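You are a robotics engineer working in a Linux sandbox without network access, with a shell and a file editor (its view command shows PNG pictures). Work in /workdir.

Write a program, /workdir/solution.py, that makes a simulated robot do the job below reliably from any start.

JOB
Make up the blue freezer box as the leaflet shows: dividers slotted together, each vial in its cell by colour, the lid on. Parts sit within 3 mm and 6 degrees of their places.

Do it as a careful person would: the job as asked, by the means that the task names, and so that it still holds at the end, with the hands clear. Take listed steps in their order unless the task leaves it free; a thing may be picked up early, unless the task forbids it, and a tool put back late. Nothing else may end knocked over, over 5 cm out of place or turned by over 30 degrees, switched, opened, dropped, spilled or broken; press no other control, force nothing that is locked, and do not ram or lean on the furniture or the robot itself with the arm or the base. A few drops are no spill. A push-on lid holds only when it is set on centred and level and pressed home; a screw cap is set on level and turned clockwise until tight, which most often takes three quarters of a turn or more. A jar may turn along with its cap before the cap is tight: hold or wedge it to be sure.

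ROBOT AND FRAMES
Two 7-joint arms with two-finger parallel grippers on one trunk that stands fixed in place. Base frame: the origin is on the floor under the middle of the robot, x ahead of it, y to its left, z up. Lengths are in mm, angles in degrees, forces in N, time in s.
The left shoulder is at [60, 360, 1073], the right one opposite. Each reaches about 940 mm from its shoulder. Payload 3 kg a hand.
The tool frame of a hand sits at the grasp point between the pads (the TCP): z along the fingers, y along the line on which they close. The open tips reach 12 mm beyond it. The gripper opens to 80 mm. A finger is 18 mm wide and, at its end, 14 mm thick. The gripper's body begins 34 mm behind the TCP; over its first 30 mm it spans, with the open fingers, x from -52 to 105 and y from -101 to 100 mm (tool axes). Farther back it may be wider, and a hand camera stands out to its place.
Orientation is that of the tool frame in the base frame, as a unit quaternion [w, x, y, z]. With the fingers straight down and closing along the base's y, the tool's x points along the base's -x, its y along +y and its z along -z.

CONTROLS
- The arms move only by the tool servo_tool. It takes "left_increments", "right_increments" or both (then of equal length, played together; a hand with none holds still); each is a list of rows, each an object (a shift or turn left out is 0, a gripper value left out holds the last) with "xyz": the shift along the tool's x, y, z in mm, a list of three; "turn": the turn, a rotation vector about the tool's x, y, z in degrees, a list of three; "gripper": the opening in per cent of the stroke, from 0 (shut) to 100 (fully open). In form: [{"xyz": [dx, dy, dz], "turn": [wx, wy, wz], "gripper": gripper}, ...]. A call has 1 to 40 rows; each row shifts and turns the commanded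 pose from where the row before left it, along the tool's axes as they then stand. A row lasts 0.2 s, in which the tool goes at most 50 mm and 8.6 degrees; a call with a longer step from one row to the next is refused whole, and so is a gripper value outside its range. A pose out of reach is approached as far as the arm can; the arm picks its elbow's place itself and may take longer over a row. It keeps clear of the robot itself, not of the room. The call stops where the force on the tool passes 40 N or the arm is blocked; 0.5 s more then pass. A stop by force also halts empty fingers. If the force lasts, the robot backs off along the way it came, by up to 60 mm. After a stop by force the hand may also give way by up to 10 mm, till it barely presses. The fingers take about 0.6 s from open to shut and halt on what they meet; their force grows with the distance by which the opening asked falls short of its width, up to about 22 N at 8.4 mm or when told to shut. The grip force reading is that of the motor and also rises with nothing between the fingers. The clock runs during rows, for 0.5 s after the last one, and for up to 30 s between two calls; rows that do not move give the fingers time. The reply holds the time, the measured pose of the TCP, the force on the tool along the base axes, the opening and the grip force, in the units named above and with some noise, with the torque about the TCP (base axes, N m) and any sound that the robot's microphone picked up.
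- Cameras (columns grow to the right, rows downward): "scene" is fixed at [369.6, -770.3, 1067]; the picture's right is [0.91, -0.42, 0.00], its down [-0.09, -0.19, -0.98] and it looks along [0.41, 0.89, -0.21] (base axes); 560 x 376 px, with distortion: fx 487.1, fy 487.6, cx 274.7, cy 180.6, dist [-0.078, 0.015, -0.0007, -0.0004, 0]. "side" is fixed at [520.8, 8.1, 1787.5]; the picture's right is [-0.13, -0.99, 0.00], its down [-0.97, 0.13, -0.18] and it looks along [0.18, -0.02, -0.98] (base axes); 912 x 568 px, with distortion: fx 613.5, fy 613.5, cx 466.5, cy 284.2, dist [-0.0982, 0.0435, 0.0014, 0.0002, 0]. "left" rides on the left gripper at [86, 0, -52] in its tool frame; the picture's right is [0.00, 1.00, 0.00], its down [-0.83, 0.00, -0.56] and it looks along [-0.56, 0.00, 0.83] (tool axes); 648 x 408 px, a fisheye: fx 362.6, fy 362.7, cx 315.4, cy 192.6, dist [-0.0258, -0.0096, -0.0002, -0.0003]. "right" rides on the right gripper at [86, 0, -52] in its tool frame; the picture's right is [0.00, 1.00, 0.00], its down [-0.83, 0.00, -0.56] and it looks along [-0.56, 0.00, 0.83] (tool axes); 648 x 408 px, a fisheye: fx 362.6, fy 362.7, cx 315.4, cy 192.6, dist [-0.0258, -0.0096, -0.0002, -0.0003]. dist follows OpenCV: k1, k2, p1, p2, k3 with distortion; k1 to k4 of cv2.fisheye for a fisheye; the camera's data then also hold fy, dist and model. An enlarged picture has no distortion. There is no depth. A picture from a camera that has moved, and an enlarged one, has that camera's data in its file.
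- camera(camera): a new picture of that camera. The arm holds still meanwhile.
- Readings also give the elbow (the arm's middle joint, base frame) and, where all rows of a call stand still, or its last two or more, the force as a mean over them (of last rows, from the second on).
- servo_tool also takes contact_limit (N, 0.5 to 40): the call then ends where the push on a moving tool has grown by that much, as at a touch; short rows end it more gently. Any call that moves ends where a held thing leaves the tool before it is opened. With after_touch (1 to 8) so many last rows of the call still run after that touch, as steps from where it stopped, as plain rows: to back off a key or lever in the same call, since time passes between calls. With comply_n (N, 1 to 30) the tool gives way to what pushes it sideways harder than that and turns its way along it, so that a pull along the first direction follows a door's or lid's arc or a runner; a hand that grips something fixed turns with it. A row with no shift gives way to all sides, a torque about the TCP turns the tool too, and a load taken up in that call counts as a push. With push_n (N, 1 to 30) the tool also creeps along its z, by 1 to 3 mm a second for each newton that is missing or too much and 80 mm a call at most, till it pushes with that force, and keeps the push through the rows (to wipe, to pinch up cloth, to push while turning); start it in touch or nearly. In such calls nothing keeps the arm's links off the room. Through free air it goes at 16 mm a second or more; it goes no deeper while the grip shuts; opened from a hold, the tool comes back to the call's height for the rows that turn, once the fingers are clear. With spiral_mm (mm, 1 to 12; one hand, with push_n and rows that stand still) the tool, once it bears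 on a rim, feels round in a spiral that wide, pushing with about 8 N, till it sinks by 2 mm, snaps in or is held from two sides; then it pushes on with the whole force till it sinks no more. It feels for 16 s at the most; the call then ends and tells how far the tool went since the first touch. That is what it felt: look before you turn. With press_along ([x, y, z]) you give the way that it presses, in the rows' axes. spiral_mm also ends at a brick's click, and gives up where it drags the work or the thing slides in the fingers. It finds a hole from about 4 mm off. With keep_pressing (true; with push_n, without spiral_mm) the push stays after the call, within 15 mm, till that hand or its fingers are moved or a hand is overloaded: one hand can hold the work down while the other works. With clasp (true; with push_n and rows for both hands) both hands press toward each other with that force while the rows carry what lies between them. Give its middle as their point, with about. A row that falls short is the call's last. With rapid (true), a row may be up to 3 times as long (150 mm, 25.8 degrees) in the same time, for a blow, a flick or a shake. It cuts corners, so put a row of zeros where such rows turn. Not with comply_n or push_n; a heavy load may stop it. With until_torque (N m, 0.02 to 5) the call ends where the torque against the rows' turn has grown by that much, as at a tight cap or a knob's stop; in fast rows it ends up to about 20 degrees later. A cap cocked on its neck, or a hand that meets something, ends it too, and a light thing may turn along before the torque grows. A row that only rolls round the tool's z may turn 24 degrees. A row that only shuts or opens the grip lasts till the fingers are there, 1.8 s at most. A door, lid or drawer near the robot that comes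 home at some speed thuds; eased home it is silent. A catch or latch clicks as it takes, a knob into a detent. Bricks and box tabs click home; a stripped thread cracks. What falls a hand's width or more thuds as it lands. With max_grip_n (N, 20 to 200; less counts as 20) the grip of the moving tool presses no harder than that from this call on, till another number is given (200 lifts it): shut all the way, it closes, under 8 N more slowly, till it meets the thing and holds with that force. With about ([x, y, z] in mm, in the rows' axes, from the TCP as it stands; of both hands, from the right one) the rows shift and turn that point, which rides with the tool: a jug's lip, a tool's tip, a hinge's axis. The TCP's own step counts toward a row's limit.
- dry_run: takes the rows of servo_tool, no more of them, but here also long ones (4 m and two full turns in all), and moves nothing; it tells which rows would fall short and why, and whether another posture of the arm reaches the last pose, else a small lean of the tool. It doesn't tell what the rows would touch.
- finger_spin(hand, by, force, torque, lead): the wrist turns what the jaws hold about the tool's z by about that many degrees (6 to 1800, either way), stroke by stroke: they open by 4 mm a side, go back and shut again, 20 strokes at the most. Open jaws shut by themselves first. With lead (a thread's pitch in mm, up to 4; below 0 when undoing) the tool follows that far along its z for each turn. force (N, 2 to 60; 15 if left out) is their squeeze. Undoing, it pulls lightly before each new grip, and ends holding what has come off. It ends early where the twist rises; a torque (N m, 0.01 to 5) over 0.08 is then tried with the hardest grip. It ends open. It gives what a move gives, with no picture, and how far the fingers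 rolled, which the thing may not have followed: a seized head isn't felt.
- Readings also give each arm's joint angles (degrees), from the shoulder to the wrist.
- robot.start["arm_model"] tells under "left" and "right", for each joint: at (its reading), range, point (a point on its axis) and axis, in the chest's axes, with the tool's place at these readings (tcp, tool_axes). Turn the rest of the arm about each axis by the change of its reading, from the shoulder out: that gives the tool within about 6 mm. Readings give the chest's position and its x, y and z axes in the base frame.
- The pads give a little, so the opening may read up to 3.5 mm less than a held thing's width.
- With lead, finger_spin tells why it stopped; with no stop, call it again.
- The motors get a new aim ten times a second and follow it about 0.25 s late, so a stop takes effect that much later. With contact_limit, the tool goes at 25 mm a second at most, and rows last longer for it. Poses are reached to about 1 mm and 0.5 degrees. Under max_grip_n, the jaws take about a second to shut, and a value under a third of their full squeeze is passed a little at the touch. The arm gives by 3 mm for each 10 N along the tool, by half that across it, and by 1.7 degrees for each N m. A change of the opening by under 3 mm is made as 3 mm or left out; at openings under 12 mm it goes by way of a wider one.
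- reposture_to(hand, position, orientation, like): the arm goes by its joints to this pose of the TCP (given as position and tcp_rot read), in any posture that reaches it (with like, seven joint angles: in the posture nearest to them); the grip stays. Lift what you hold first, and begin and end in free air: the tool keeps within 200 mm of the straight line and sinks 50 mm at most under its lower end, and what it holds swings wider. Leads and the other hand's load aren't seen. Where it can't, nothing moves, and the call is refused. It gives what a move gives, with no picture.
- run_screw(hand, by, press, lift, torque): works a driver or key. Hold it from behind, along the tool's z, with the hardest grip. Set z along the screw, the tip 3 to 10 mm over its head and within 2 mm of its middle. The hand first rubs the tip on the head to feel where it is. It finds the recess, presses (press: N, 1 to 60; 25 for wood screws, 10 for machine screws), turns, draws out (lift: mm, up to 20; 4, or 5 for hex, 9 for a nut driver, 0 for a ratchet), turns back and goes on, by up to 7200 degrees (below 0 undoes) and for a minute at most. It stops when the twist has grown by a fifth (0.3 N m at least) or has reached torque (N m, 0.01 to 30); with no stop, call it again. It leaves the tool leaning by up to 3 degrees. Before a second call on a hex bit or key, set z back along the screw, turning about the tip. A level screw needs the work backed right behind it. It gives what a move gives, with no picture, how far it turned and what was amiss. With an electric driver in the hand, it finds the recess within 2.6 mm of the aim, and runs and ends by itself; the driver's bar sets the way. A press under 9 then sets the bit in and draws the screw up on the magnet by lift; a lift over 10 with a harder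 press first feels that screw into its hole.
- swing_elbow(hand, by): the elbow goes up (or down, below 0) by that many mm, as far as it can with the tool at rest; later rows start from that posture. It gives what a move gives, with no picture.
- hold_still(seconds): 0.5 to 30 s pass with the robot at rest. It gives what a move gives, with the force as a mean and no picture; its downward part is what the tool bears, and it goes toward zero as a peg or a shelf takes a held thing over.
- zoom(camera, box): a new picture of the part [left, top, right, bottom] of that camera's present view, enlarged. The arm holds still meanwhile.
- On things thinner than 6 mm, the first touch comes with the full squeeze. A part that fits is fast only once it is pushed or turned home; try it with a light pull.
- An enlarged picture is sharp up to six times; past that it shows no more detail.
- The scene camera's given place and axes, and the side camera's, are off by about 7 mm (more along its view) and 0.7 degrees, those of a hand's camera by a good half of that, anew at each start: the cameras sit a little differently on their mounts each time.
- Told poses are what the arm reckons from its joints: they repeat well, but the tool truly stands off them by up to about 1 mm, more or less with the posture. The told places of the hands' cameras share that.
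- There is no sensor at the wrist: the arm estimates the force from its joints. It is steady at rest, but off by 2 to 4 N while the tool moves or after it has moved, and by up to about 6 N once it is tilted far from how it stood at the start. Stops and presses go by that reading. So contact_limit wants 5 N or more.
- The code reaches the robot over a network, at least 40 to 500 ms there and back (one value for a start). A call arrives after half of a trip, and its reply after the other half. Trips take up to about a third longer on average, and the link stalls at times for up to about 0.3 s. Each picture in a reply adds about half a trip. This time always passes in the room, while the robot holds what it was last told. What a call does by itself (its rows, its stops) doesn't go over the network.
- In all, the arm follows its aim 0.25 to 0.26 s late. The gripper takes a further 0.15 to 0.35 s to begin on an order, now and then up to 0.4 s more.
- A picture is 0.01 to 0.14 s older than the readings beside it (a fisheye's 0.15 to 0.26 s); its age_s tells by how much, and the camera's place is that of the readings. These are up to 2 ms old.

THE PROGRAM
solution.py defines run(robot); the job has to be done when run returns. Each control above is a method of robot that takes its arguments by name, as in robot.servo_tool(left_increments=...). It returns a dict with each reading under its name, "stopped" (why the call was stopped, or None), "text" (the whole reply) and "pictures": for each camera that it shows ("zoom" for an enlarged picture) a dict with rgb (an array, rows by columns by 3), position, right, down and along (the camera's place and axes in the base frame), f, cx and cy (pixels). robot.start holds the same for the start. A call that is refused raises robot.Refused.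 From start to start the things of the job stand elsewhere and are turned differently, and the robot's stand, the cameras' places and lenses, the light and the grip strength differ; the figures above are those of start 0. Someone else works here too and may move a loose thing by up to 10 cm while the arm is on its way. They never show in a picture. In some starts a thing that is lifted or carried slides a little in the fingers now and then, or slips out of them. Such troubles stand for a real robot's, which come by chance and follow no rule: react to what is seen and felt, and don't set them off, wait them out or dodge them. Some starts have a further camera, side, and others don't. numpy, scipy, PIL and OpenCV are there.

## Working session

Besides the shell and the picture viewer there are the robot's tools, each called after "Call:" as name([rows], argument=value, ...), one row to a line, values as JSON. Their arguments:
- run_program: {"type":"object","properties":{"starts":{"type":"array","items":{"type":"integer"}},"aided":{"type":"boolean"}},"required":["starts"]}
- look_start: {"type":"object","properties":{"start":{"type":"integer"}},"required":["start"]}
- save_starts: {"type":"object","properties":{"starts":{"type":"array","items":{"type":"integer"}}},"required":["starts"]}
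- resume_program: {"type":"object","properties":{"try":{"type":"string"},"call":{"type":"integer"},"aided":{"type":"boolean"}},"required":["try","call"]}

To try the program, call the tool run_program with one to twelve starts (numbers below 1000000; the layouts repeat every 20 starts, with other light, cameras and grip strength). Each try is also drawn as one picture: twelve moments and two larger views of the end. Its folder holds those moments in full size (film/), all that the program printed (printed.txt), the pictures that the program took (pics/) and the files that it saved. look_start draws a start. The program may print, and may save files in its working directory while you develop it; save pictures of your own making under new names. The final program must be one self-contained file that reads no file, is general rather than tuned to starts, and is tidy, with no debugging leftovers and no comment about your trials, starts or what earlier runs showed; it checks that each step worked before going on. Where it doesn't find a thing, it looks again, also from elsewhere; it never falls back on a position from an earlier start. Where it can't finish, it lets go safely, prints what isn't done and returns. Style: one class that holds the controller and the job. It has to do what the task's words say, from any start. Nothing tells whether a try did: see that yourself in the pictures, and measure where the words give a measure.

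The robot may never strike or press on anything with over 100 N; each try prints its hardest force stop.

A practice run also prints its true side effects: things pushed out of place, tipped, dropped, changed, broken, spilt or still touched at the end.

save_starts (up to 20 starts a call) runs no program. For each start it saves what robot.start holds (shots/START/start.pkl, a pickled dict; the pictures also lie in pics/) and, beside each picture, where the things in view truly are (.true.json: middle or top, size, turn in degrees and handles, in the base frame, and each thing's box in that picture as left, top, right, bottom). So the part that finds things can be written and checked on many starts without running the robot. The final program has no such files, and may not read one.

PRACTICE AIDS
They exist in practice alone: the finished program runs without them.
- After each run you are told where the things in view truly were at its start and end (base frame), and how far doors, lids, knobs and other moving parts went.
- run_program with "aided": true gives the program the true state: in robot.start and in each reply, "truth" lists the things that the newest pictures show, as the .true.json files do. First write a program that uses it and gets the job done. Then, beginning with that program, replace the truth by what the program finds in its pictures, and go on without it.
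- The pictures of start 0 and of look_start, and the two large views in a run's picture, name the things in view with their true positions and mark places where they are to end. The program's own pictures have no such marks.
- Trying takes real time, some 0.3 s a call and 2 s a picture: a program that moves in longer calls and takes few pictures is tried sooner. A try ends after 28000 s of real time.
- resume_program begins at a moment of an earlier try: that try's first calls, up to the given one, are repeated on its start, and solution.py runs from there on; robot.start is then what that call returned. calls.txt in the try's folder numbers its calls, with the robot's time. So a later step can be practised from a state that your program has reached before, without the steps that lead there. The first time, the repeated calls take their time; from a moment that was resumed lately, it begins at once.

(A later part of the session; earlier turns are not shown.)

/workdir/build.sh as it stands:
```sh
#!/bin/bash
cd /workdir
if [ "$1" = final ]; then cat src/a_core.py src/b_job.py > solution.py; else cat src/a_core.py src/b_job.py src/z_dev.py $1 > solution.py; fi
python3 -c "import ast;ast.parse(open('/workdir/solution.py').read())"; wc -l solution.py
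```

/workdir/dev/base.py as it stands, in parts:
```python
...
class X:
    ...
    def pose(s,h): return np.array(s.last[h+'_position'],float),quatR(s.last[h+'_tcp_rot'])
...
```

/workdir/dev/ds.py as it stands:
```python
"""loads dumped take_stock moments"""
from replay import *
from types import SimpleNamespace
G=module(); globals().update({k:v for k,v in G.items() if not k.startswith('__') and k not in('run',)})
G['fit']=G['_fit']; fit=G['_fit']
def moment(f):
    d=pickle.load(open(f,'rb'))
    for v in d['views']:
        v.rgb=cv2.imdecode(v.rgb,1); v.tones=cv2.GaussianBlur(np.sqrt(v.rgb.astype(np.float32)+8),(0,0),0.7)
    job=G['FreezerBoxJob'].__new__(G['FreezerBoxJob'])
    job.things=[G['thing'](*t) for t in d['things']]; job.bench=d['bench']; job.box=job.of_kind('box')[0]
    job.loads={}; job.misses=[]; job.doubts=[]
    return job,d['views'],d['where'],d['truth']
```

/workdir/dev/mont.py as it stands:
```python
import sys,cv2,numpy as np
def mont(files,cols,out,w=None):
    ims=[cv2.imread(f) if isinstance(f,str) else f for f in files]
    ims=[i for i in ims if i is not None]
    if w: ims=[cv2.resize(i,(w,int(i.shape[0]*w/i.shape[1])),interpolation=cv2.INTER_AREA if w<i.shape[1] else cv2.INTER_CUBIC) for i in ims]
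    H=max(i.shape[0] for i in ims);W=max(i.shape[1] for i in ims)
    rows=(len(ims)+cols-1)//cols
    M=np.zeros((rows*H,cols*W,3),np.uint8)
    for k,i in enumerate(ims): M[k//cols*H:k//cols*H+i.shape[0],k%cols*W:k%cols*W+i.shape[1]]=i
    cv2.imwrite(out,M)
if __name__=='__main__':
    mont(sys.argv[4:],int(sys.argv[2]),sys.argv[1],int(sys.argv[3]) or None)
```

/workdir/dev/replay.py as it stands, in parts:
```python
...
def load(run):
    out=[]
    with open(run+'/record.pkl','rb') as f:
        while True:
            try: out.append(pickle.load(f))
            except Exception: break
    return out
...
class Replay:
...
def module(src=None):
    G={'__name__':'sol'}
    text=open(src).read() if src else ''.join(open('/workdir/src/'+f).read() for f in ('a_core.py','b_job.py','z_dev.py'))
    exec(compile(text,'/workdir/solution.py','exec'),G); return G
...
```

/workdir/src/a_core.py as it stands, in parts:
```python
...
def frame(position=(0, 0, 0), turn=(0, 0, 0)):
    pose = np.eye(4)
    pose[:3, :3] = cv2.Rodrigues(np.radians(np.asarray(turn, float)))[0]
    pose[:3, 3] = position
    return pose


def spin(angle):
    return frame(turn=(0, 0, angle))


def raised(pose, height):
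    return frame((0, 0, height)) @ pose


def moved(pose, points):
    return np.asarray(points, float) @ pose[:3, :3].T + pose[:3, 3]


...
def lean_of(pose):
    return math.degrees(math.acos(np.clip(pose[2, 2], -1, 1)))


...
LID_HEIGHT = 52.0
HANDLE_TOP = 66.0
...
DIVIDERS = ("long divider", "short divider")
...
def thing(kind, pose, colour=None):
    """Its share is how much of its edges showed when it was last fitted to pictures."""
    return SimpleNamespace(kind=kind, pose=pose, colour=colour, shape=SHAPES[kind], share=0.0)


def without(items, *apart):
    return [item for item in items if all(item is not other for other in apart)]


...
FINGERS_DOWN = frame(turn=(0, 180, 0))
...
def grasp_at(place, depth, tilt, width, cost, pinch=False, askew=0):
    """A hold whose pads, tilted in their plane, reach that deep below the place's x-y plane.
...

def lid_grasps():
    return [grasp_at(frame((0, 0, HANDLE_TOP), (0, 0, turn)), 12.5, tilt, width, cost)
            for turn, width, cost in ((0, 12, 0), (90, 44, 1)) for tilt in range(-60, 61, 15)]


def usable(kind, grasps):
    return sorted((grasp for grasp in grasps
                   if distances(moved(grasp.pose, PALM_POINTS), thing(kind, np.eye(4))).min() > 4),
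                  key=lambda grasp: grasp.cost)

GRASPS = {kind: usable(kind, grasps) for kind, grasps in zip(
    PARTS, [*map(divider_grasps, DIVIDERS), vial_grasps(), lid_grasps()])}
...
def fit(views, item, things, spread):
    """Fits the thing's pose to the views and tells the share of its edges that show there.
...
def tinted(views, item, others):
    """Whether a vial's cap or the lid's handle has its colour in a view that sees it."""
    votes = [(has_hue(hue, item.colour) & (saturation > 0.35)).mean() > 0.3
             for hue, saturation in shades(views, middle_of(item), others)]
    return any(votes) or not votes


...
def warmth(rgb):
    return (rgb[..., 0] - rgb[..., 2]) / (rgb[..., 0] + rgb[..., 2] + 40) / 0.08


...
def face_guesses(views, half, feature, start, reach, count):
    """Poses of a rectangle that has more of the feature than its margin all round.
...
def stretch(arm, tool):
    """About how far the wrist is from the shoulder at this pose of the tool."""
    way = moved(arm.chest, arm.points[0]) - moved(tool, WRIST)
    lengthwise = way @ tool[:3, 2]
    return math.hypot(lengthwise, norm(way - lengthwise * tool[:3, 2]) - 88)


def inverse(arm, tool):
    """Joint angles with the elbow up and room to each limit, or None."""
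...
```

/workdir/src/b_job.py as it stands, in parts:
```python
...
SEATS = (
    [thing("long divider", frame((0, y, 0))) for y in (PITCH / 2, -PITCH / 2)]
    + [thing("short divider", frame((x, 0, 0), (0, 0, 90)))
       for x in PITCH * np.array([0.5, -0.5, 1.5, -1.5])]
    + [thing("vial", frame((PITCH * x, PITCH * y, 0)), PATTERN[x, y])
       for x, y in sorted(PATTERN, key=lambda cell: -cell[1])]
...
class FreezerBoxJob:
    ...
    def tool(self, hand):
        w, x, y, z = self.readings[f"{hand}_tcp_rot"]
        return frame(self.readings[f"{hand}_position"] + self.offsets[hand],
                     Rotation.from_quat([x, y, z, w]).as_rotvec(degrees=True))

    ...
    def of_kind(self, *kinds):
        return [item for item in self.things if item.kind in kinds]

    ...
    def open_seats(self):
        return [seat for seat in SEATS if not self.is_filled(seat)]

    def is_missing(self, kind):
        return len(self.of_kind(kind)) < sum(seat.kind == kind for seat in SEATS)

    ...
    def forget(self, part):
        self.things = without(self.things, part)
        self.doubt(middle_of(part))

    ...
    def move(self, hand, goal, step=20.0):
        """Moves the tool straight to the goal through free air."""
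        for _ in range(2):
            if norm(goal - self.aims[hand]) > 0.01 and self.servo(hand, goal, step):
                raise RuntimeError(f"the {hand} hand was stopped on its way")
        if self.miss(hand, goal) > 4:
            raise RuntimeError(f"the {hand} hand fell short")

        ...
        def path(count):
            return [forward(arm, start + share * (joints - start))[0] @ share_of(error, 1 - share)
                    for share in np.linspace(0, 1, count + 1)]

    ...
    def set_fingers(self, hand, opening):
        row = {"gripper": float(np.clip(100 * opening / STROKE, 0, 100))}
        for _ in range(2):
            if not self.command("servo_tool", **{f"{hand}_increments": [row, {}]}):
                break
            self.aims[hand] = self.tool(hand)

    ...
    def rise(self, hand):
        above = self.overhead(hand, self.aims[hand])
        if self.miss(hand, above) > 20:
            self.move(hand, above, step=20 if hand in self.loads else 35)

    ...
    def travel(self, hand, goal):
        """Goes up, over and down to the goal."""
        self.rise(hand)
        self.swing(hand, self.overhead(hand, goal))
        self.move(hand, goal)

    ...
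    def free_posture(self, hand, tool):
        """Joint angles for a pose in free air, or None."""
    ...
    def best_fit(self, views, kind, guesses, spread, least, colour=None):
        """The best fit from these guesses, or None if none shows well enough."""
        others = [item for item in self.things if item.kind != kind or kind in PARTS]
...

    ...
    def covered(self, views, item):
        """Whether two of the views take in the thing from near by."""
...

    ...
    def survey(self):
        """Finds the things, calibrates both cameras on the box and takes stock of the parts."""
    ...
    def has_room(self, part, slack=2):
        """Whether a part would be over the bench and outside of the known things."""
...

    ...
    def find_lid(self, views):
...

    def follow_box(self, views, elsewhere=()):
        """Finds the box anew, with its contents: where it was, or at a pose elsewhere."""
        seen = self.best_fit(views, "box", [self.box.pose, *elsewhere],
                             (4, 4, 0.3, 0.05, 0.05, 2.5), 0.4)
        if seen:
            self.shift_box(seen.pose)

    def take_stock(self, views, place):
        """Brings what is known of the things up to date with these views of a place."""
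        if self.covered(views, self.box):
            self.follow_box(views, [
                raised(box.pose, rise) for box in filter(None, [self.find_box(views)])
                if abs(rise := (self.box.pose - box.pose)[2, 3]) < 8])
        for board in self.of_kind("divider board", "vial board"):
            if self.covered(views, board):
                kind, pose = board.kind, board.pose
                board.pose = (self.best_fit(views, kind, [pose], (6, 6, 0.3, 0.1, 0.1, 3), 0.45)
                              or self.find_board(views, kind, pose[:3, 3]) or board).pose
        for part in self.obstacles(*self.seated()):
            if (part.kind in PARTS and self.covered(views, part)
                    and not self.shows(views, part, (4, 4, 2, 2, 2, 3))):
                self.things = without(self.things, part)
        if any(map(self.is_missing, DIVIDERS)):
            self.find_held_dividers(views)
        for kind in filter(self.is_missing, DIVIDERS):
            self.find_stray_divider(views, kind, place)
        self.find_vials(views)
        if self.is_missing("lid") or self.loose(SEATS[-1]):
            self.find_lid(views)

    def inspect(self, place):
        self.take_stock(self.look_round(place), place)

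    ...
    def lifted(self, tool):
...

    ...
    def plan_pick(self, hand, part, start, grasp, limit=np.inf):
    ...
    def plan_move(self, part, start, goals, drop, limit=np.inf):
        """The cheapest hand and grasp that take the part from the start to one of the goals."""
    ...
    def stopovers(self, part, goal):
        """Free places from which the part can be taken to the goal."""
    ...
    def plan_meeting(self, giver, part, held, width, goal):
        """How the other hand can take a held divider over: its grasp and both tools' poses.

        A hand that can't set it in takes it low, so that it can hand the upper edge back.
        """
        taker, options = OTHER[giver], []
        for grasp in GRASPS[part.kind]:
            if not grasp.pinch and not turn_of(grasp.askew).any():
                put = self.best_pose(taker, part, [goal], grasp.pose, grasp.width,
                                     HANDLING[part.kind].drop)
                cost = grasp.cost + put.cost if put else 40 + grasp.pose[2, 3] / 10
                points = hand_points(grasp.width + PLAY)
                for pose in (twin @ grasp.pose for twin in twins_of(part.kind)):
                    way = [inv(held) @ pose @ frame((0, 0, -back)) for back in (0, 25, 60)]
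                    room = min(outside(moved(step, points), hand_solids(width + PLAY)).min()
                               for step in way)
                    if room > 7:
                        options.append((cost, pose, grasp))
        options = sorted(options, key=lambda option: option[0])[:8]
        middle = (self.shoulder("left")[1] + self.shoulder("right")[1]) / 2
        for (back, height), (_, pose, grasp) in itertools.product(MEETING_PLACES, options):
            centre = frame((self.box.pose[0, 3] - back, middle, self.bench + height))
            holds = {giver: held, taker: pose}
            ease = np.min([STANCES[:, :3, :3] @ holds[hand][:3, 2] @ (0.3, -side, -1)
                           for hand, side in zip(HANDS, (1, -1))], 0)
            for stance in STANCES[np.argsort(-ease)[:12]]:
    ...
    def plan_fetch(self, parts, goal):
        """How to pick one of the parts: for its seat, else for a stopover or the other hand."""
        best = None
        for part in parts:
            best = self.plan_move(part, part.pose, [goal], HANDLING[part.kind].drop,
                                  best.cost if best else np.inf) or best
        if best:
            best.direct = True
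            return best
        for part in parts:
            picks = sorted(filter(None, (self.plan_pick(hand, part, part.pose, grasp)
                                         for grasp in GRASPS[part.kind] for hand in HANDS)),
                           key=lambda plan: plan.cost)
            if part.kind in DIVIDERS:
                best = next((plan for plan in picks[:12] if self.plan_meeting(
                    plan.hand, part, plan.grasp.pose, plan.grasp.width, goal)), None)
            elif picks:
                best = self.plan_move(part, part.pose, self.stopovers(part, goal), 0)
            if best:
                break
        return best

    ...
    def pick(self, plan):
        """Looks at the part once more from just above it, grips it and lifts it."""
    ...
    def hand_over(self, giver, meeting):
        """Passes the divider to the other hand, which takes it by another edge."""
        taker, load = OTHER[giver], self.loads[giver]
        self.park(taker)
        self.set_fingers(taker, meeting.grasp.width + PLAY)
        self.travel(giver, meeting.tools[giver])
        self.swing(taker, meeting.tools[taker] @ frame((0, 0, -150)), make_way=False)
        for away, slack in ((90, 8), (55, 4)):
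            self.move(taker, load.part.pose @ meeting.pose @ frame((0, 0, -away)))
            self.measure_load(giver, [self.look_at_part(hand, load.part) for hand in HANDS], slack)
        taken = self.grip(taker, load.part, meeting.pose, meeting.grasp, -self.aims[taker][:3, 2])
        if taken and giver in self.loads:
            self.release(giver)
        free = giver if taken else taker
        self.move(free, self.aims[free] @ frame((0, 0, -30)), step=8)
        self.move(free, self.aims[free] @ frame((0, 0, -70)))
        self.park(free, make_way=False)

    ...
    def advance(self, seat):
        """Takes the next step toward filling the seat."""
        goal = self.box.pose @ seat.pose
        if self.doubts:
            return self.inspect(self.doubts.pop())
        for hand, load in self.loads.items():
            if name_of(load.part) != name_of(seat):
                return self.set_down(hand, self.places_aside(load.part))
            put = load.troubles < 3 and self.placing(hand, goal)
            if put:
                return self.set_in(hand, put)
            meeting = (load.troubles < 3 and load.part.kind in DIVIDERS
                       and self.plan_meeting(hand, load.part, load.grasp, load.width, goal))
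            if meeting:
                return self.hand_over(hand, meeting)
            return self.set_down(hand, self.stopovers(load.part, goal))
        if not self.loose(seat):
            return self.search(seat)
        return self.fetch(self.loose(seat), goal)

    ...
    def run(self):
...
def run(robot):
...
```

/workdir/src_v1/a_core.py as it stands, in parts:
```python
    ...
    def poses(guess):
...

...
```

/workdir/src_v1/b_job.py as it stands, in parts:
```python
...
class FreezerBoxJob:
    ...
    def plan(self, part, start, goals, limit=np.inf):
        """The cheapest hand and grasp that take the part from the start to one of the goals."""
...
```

View /tmp/m1.png

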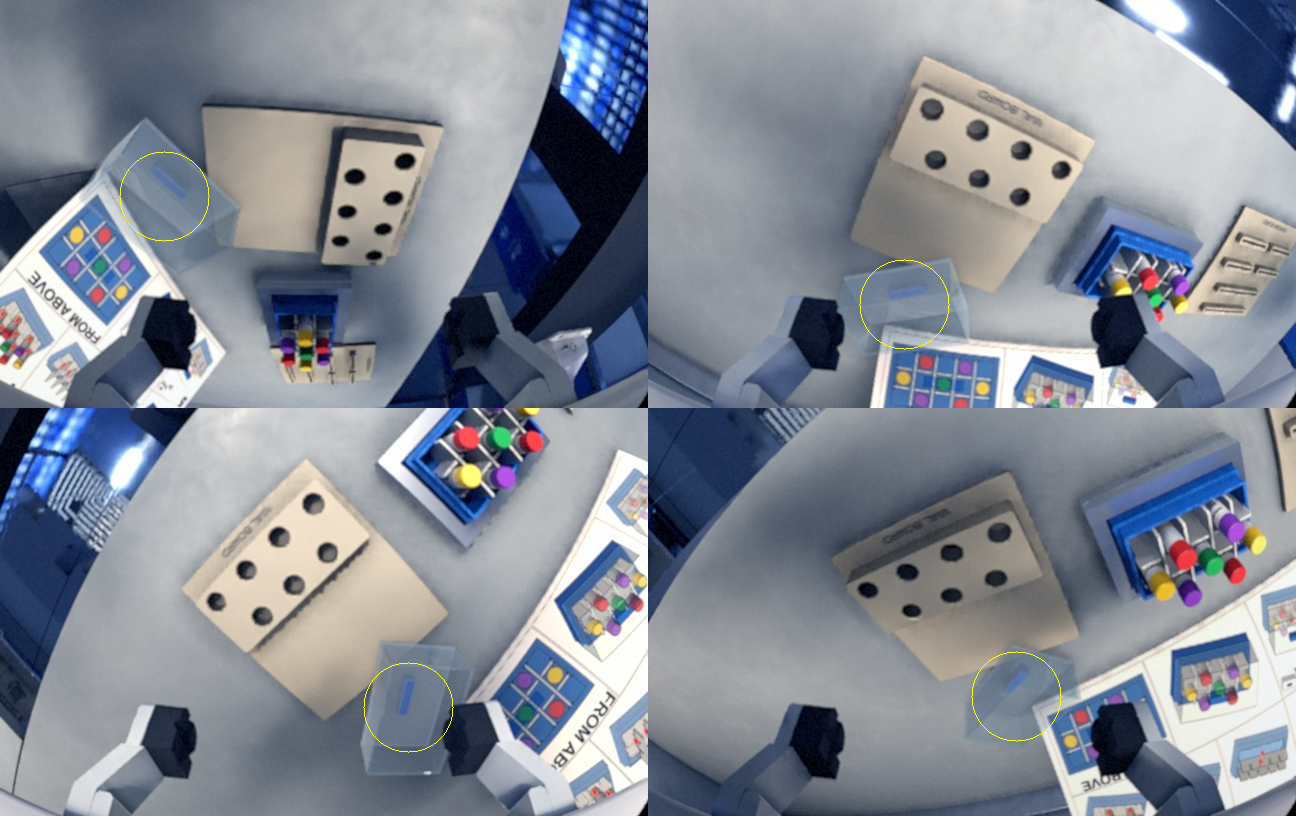

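View /tmp/m.png

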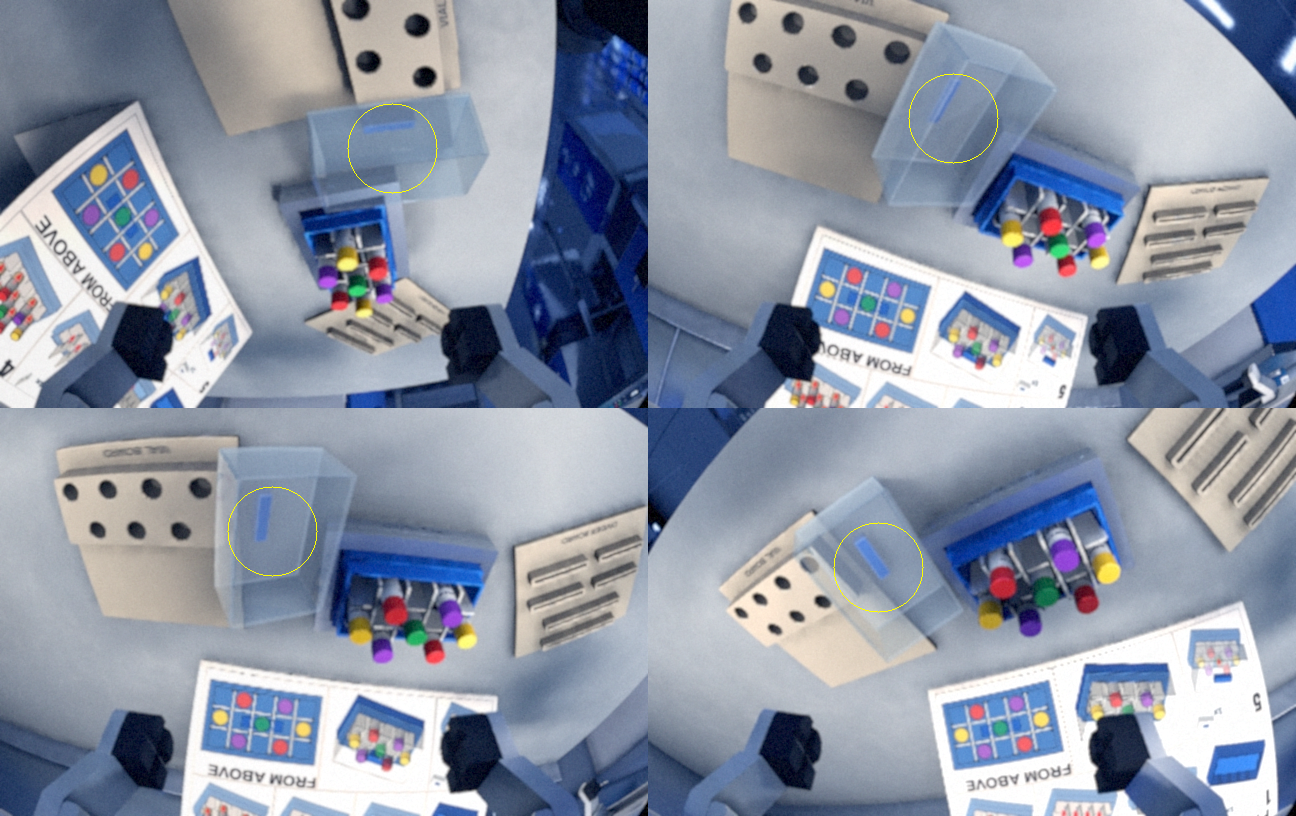

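```bash
cd /workdir; cat runs/026_start210/printed.txt | tail -5; wc -l runs/026_start210/calls.txt; head -3 runs/026_start210/calls.txt | cut -c1-200; grep -n "stopped" runs/026_start210/calls.txt | cut -c1-160 | tail -20
```

```text
Trying again: the lid sticks above its seat.
Trying again: the box is not where it was.
The freezer box is made up.
680 runs/026_start210/calls.txt
1 1.5 s reposture_to
2 3.1 s reposture_to
3 4.2 s hold_still
```

View /workdir/runs/026_start210/film.png

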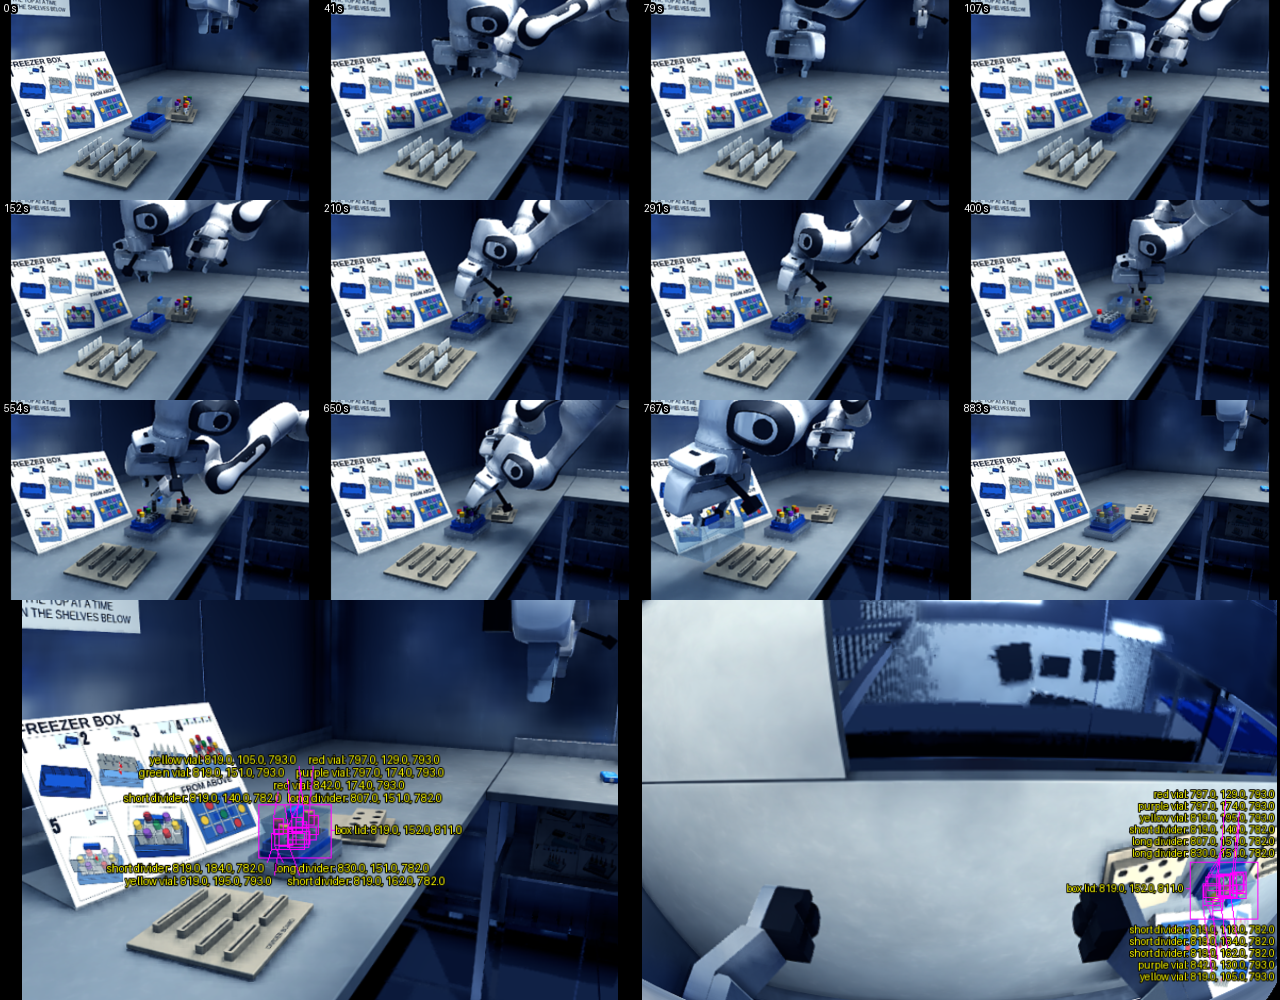

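```bash
cd /workdir/dev; cat > t72.py <<'E'
from ds import *
from mont import mont
import time
def coolness(rgb): return -warmth(rgb)
cases=[(f'/workdir/runs/034_start341/stock{n}.pkl',(743,-171,773)) for n in (640,654,741)]+[(f'/workdir/runs/032_start318/stock{n}.pkl',(764,-66,774)) for n in (869,882,895,908,921,969)]
for f,c in cases:
    job,views,place,truth=moment(f)
    t=[t for t in truth if 'lid' in t['name']]
    t0=time.time()
    S=face_guesses(views,(21.6,5.6),coolness,frame((*place[:2], job.bench+25)),(130,130,20,90,15,0),20)
    out=[]
    for i,s in enumerate(S):
        for roll in (180,155,205,90,-90):
            it=thing('lid',s@frame(turn=(roll,0,0))@frame((0,0,-LID_HEIGHT-3)),'blue')
            if job.has_room(it,slack=8) and job.covered(views,it):
                fit(views,it,job.things,(6,4,4,12,12,10))
                out.append((i,roll,round(norm(moved(it.pose,(0,0,33))-c)),round(float(it.share),2),round(lean_of(it.pose))))
    print(f[14:],np.round(place-c),t and t[0]['yaw'],round(time.time()-t0),len(out),sorted(out,key=lambda o:-o[3])[:6],flush=True)
E
python3 t72.py
```

```text
034_start341/stock640.pkl [-126.  222.   19.] 125.0 19 46 [(15, 90, 243, 0.43, 104), (9, 180, 253, 0.39, 171), (11, 90, 218, 0.39, 91), (0, 155, 241, 0.38, 150), (0, 90, 227, 0.37, 94), (1, -90, 228, 0.37, 83)]
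034_start341/stock654.pkl [-138.   17.  -22.] 125.0 35 84 [(0, 180, 2, 0.59, 179), (2, 180, 2, 0.59, 179), (12, 180, 2, 0.59, 179), (3, 180, 2, 0.58, 179), (17, 180, 2, 0.58, 179), (2, 155, 2, 0.54, 178)]
034_start341/stock741.pkl [-66.   2.  -7.] 125.0 23 57 [(0, 180, 2, 0.62, 179), (0, 155, 2, 0.62, 179), (1, 180, 2, 0.62, 179), (1, 155, 2, 0.62, 179), (4, 180, 2, 0.62, 179), (4, 155, 2, 0.62, 179)]
032_start318/stock869.pkl [74. 39. -8.] -5.0 20 54 [(0, 155, 1, 0.57, 153), (1, 155, 2, 0.57, 153), (2, 155, 2, 0.57, 153), (3, 155, 2, 0.57, 153), (4, 155, 1, 0.57, 153), (1, 180, 2, 0.52, 155)]
032_start318/stock882.pkl [ 54. 117.  19.] -5.0 16 46 [(0, 155, 1, 0.72, 155), (5, 180, 1, 0.72, 155), (5, 155, 1, 0.72, 155), (7, 155, 1, 0.72, 156), (10, 180, 1, 0.72, 155), (10, 155, 1, 0.72, 155)]
032_start318/stock895.pkl [  34. -115.  -24.] -5.0 15 40 [(0, 155, 3, 0.55, 155), (1, 155, 3, 0.55, 156), (2, 155, 3, 0.55, 155), (3, 155, 3, 0.55, 156), (5, 155, 2, 0.53, 156), (0, 180, 2, 0.5, 156)]
032_start318/stock908.pkl [-76. 117.  -8.] -5.0 20 54 [(0, 180, 2, 0.67, 155), (0, 155, 2, 0.67, 155), (1, 155, 1, 0.67, 155), (2, 155, 2, 0.67, 155), (3, 155, 1, 0.67, 154), (4, 155, 2, 0.67, 155)]
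032_start318/stock921.pkl [ -76. -103.   -8.] -5.0 24 60 [(0, 155, 2, 0.54, 156), (1, 155, 2, 0.54, 155), (2, 155, 2, 0.54, 156), (6, 155, 2, 0.54, 156), (7, 155, 2, 0.54, 156), (8, 155, 2, 0.54, 155)]
032_start318/stock969.pkl [114. 117.  -8.] -5.0 22 60 [(0, 155, 2, 0.73, 155), (1, 155, 2, 0.73, 155), (2, 155, 2, 0.73, 154), (3, 155, 2, 0.73, 155), (5, 155, 2, 0.73, 154), (9, 155, 2, 0.73, 155)]
```

```bash
cd /workdir/dev; cat t65.py | head -30; echo ----; cat t66.py | head -30; echo ---; cat moved.py
```

```text
"""find_vials from scratch on stock moments, with direction check against the truth's nearest earlier fit"""
from ds import *
for f in sys.argv[1:]:
    job,views,where,truth=moment(f)
    job.things=without(job.things,*job.of_kind('vial'))
    job.find_vials(views)
    print(f,[(v.colour[0],middle_of(v).round().astype(int).tolist(),round(v.share,2)) for v in job.of_kind('vial') if lean_of(v.pose)>20],len(job.of_kind('vial')))
----
from replay import *
import contextlib,io
G=module(); r=Replay('/workdir/runs/'+sys.argv[1],int(sys.argv[2]))
with contextlib.redirect_stdout(io.StringIO()):
    try: G['run'](r)
    except Done: pass
job=G['_LOG'].job
for v in job.of_kind('vial'): print(v.colour,G['middle_of'](v).round(),round(G['lean_of'](v.pose)),round(v.share,2))
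---


def _main(job):
    seed = int(job.robot.start["pictures"]["scene"]["rgb"].sum()) % 100000
    rng = np.random.default_rng(seed)
    inner, state = job.advance, SimpleNamespace(count=0)
    moments = set(rng.choice(28, 4, replace=False).tolist())

    def corrupt(seat):
        names = ["box", "divider board" if seat.kind in DIVIDERS else "vial board"] + ["lid"] * (seat.kind not in DIVIDERS)
        kind = names[rng.integers(len(names))] if not job.loads else "box"
        if not job.of_kind(kind) or any(l.part.kind == kind for l in job.loads.values()):
            return
        base = job.of_kind(kind)[0]
        group = [base] + [p for p in job.obstacles(base) if p.kind in PARTS and kind != "lid"
                          and (np.abs(moved(inv(base.pose), middle_of(p))[:2]) < base.shape.corners.max(0)[:2]).all()]
        rest = job.obstacles(*group) if kind != "lid" else job.obstacles(base, *job.of_kind("vial board"))
        for _ in range(300):
            a, d = rng.uniform(0, 6.28), rng.uniform(15, 100)
            c = level(base.pose)
            step = frame((d * math.cos(a), d * math.sin(a), 0)) @ c @ spin(rng.uniform(-20, 20)) @ inv(c)
            points = moved(step @ base.pose, surface_points(base.shape.solids, 12))
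            if points[:, 0].min() > job.box.pose[0, 3] - 215 and clearance(points, rest, -np.inf) > 5 and (step @ base.pose)[0, 3] < 830:
                for item in group:
                    item.pose = step @ item.pose
                print(f"MOVED {kind} by {d:.0f}", (step @ c - c)[:2, 3].round(), "holding" if job.loads else "")
                return

    def advance(seat):
        if state.count in moments and not job.doubts:
            corrupt(seat)
        state.count += 1
        return inner(seat)

    job.advance = advance
    job.run()
```

```bash
cd /workdir; cat > dev/edit.py <<'E'
def edit(p,pairs):
    p='/workdir/src/'+p; s=open(p).read()
    for a,b in pairs:
        assert s.count(a)==1,(s.count(a),a)
        s=s.replace(a,b)
    open(p,'w').write(s)
E
cd dev; python3 - <<'E'
from edit import edit
edit('a_core.py',[('''def lid_grasps():
    return [grasp_at(frame((0, 0, HANDLE_TOP), (0, 0, turn)), 12.5, tilt, width, cost)
            for turn, width, cost in ((0, 12, 0), (90, 44, 1)) for tilt in range(-60, 61, 15)]
''','''def lid_grasps():
    """By its handle; or, to take it up when it lies on its back, by the rim of a wall."""
    holds = [(frame((0, 0, HANDLE_TOP), (0, 0, turn)), width, cost)
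             for turn, width, cost in ((0, 12, 0), (90, 44, 1))]
    holds += [(spin(turn) @ frame((0, s * half, 0), (0, 180, 0)), 2.5, 5)
              for turn, half in ((0, 37.75), (90, 60.25)) for s in (-1, 1)]
    return [grasp_at(place, 12.5, tilt, width, cost)
            for place, width, cost in holds for tilt in range(-60, 61, 15)]
''')])
edit('b_job.py',[('''    def follow_box(''','''    def find_tumbled_lid(self, views, place):
        """Finds the lid on its side or on its back, where its handle shows pale through it."""
        handles = face_guesses(views, (21.6, 5.6), lambda rgb: -warmth(rgb),
                               frame((*place[:2], self.bench + 35)), (130, 130, 30, 90, 15, 0), 6)
        guesses = [handle @ frame(turn=(roll, 0, 0)) @ frame((0, 0, -LID_HEIGHT - 3))
                   for handle in handles for roll in (180, 155, 205, 90, -90)]
        guesses = [pose for pose in guesses if self.has_room(thing("lid", pose), 8)]
        lid = self.best_fit(views, "lid", guesses, (6, 6, 6, 12, 12, 10), 0.5, "blue")
        self.things += [lid] if lid and self.covered(views, lid) else []

    def follow_box('''),
('''            self.find_lid(views)
''','''            self.find_lid(views)
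        if self.is_missing("lid") and len(self.open_seats()) == 1:
            self.find_tumbled_lid(views, place)
'''),
('''        """How the other hand can take a held divider over: its grasp and both tools' poses.

        A hand that can't set it in takes it low, so that it can hand the upper edge back.
''','''        """How the other hand can take a held part over: its grasp and both tools' poses.

        A hand that can't set a divider in takes it low, so that it can hand the upper edge back.
'''),
('''                    if room > 7:
''','''                    if room > 7 and (put or part.kind in DIVIDERS):
'''),
('''            if part.kind in DIVIDERS:
                best = next((plan for plan in picks[:12] if self.plan_meeting(
                    plan.hand, part, plan.grasp.pose, plan.grasp.width, goal)), None)
            elif picks:
                best = self.plan_move(part, part.pose, self.stopovers(part, goal), 0)
''','''            if picks and part.kind not in DIVIDERS:
                best = self.plan_move(part, part.pose, self.stopovers(part, goal), 0)
            if not best and part.kind != "vial":
                best = next((plan for plan in picks[:12] if self.plan_meeting(
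                    plan.hand, part, plan.grasp.pose, plan.grasp.width, goal)), None)
'''),
('''"""Passes the divider to the other hand, which takes it by another edge."""''','''"""Passes the part to the other hand, which takes it at another place."""'''),
('''load.troubles < 3 and load.part.kind in DIVIDERS''','''load.troubles < 3 and load.part.kind != "vial"'''),
])
E
cat > t73.py <<'E'
from ds import *
import time
def full(f):
    j,views,place,truth=moment(f)
    job=G['FreezerBoxJob'](Replay(os.path.dirname(f)))
    job.things,job.bench,job.box=j.things,j.bench,j.box
    return job,views,place,truth
if __name__=='__main__':
  for f in sys.argv[1:]:
    job,views,place,truth=full(f); t0=time.time()
    job.take_stock(views,place)
    lids=job.of_kind('lid'); print(f,len(job.open_seats()),[(moved(l.pose,(0,0,33)).round(),round(lean_of(l.pose)),round(l.share,2),tinted(views,l,without(job.things,l))) for l in lids],round(time.time()-t0),flush=True)
    if lids:
        t0=time.time(); goal=job.box.pose@SEATS[-1].pose
        p=job.plan_fetch(lids,goal)
        print('  plan',p and (p.hand,p.direct,p.grasp.width,round(p.cost,1),round(lean_of(p.tool@FINGERS_DOWN))),round(time.time()-t0))
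        if p:
            m=job.plan_meeting(p.hand,lids[0],p.grasp.pose,p.grasp.width,goal)
            print('  meet',m and ({h:(t[:3,3].round(),t[:3,2].round(2)) for h,t in m.tools.items()},m.grasp.width,m.grasp.cost),flush=True)
E
python3 t73.py /workdir/runs/034_start341/stock{654,741}.pkl /workdir/runs/032_start318/stock{869,882}.pkl
```

```text
/workdir/runs/034_start341/stock654.pkl 1 [(array([ 745., -171.,  774.]), 179, np.float64(0.59), True)] 14
  plan ('right', False, 2.5, np.float64(5.1), 1) 3
  meet ({'left': (array([515.,  66., 900.]), array([ 0.04, -1.  ,  0.01])), 'right': (array([477.,  -0., 945.]), array([-0.04,  1.  , -0.01]))}, 12, 0.0)
/workdir/runs/034_start341/stock741.pkl 1 [(array([ 744., -171.,  774.]), 179, np.float64(0.62), True)] 14
  plan ('right', False, 2.5, np.float64(5.1), 1) 3
  meet ({'left': (array([514.,  66., 900.]), array([ 0.04, -1.  ,  0.01])), 'right': (array([475.,  -0., 945.]), array([-0.04,  1.  , -0.01]))}, 12, 0.0)
/workdir/runs/032_start318/stock869.pkl 1 [(array([764., -67., 775.]), 153, np.float64(0.57), True)] 13
  plan ('right', False, 2.5, np.float64(5.6), 12) 3
  meet ({'left': (array([734.,  64., 905.]), array([-0.16, -0.94, -0.3 ])), 'right': (array([772., -16., 919.]), array([ 0.32,  0.93, -0.19]))}, 44, 1.25)
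/workdir/runs/032_start318/stock882.pkl 1 [(array([763., -67., 774.]), 155, np.float64(0.72), True)] 14
  plan ('right', False, 2.5, np.float64(5.6), 10) 4
  meet ({'left': (array([734.,  64., 905.]), array([-0.16, -0.94, -0.3 ])), 'right': (array([772., -16., 919.]), array([ 0.32,  0.93, -0.19]))}, 44, 1.25)
```

```bash
cd /workdir; cat > dev/tumble.py <<'E'


def _main(job):
    seed = int(job.robot.start["pictures"]["scene"]["rgb"].sum()) % 100000
    rng = np.random.default_rng(seed)
    del SEATS[:-1]
    job.survey()
    lid, = job.of_kind("lid")
    roll = float(rng.choice([95, 140, 150]))
    hand, done = "right", False
    for grasp in [g for g in GRASPS["lid"] if g.width == 44 and g.cost > 1.7][::-1]:
        plan = job.plan_pick(hand, lid, lid.pose, grasp)
        for _ in range(400 if plan else 0):
            spot = job.box.pose[:3, 3] + (rng.uniform(-120, -40), rng.uniform(-470, -400), 0)
            if job.of_kind("vial board")[0].pose[1, 3] - spot[1] < 170:
                spot = job.box.pose[:3, 3] + (-135, rng.uniform(-30, 30), 0)
            spot[2] = job.bench + rng.uniform(62, 100)
            pose = frame(spot, (0, 0, rng.uniform(-180, 180))) @ frame(turn=(rng.choice([-1, 1]) * roll, 0, 0)) @ frame((0, 0, -30))
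            tool = pose @ grasp.pose
            joints = inverse(job.arms[hand], tool) if stretch(job.arms[hand], tool) < 700 else None
            if joints is not None and job.free_posture(hand, raised(tool, 15)) is not None and job.free_posture(hand, job.lifted(tool)) is not None:
                done = True
                break
        if done:
            break
    print("TUMBLE roll", roll, done, spot.round())
    job.pick(plan)
    job.travel(hand, raised(tool, 15))
    job.loads.clear()
    job.set_fingers(hand, 70)
    job.move(hand, job.aims[hand] @ frame((0, 0, -40)))
    job.forget(lid)
    job.rise(hand)
    job.survey = lambda: None
    job.run()
E
./build.sh dev/tumble.py
```

```text
2193 solution.py
```

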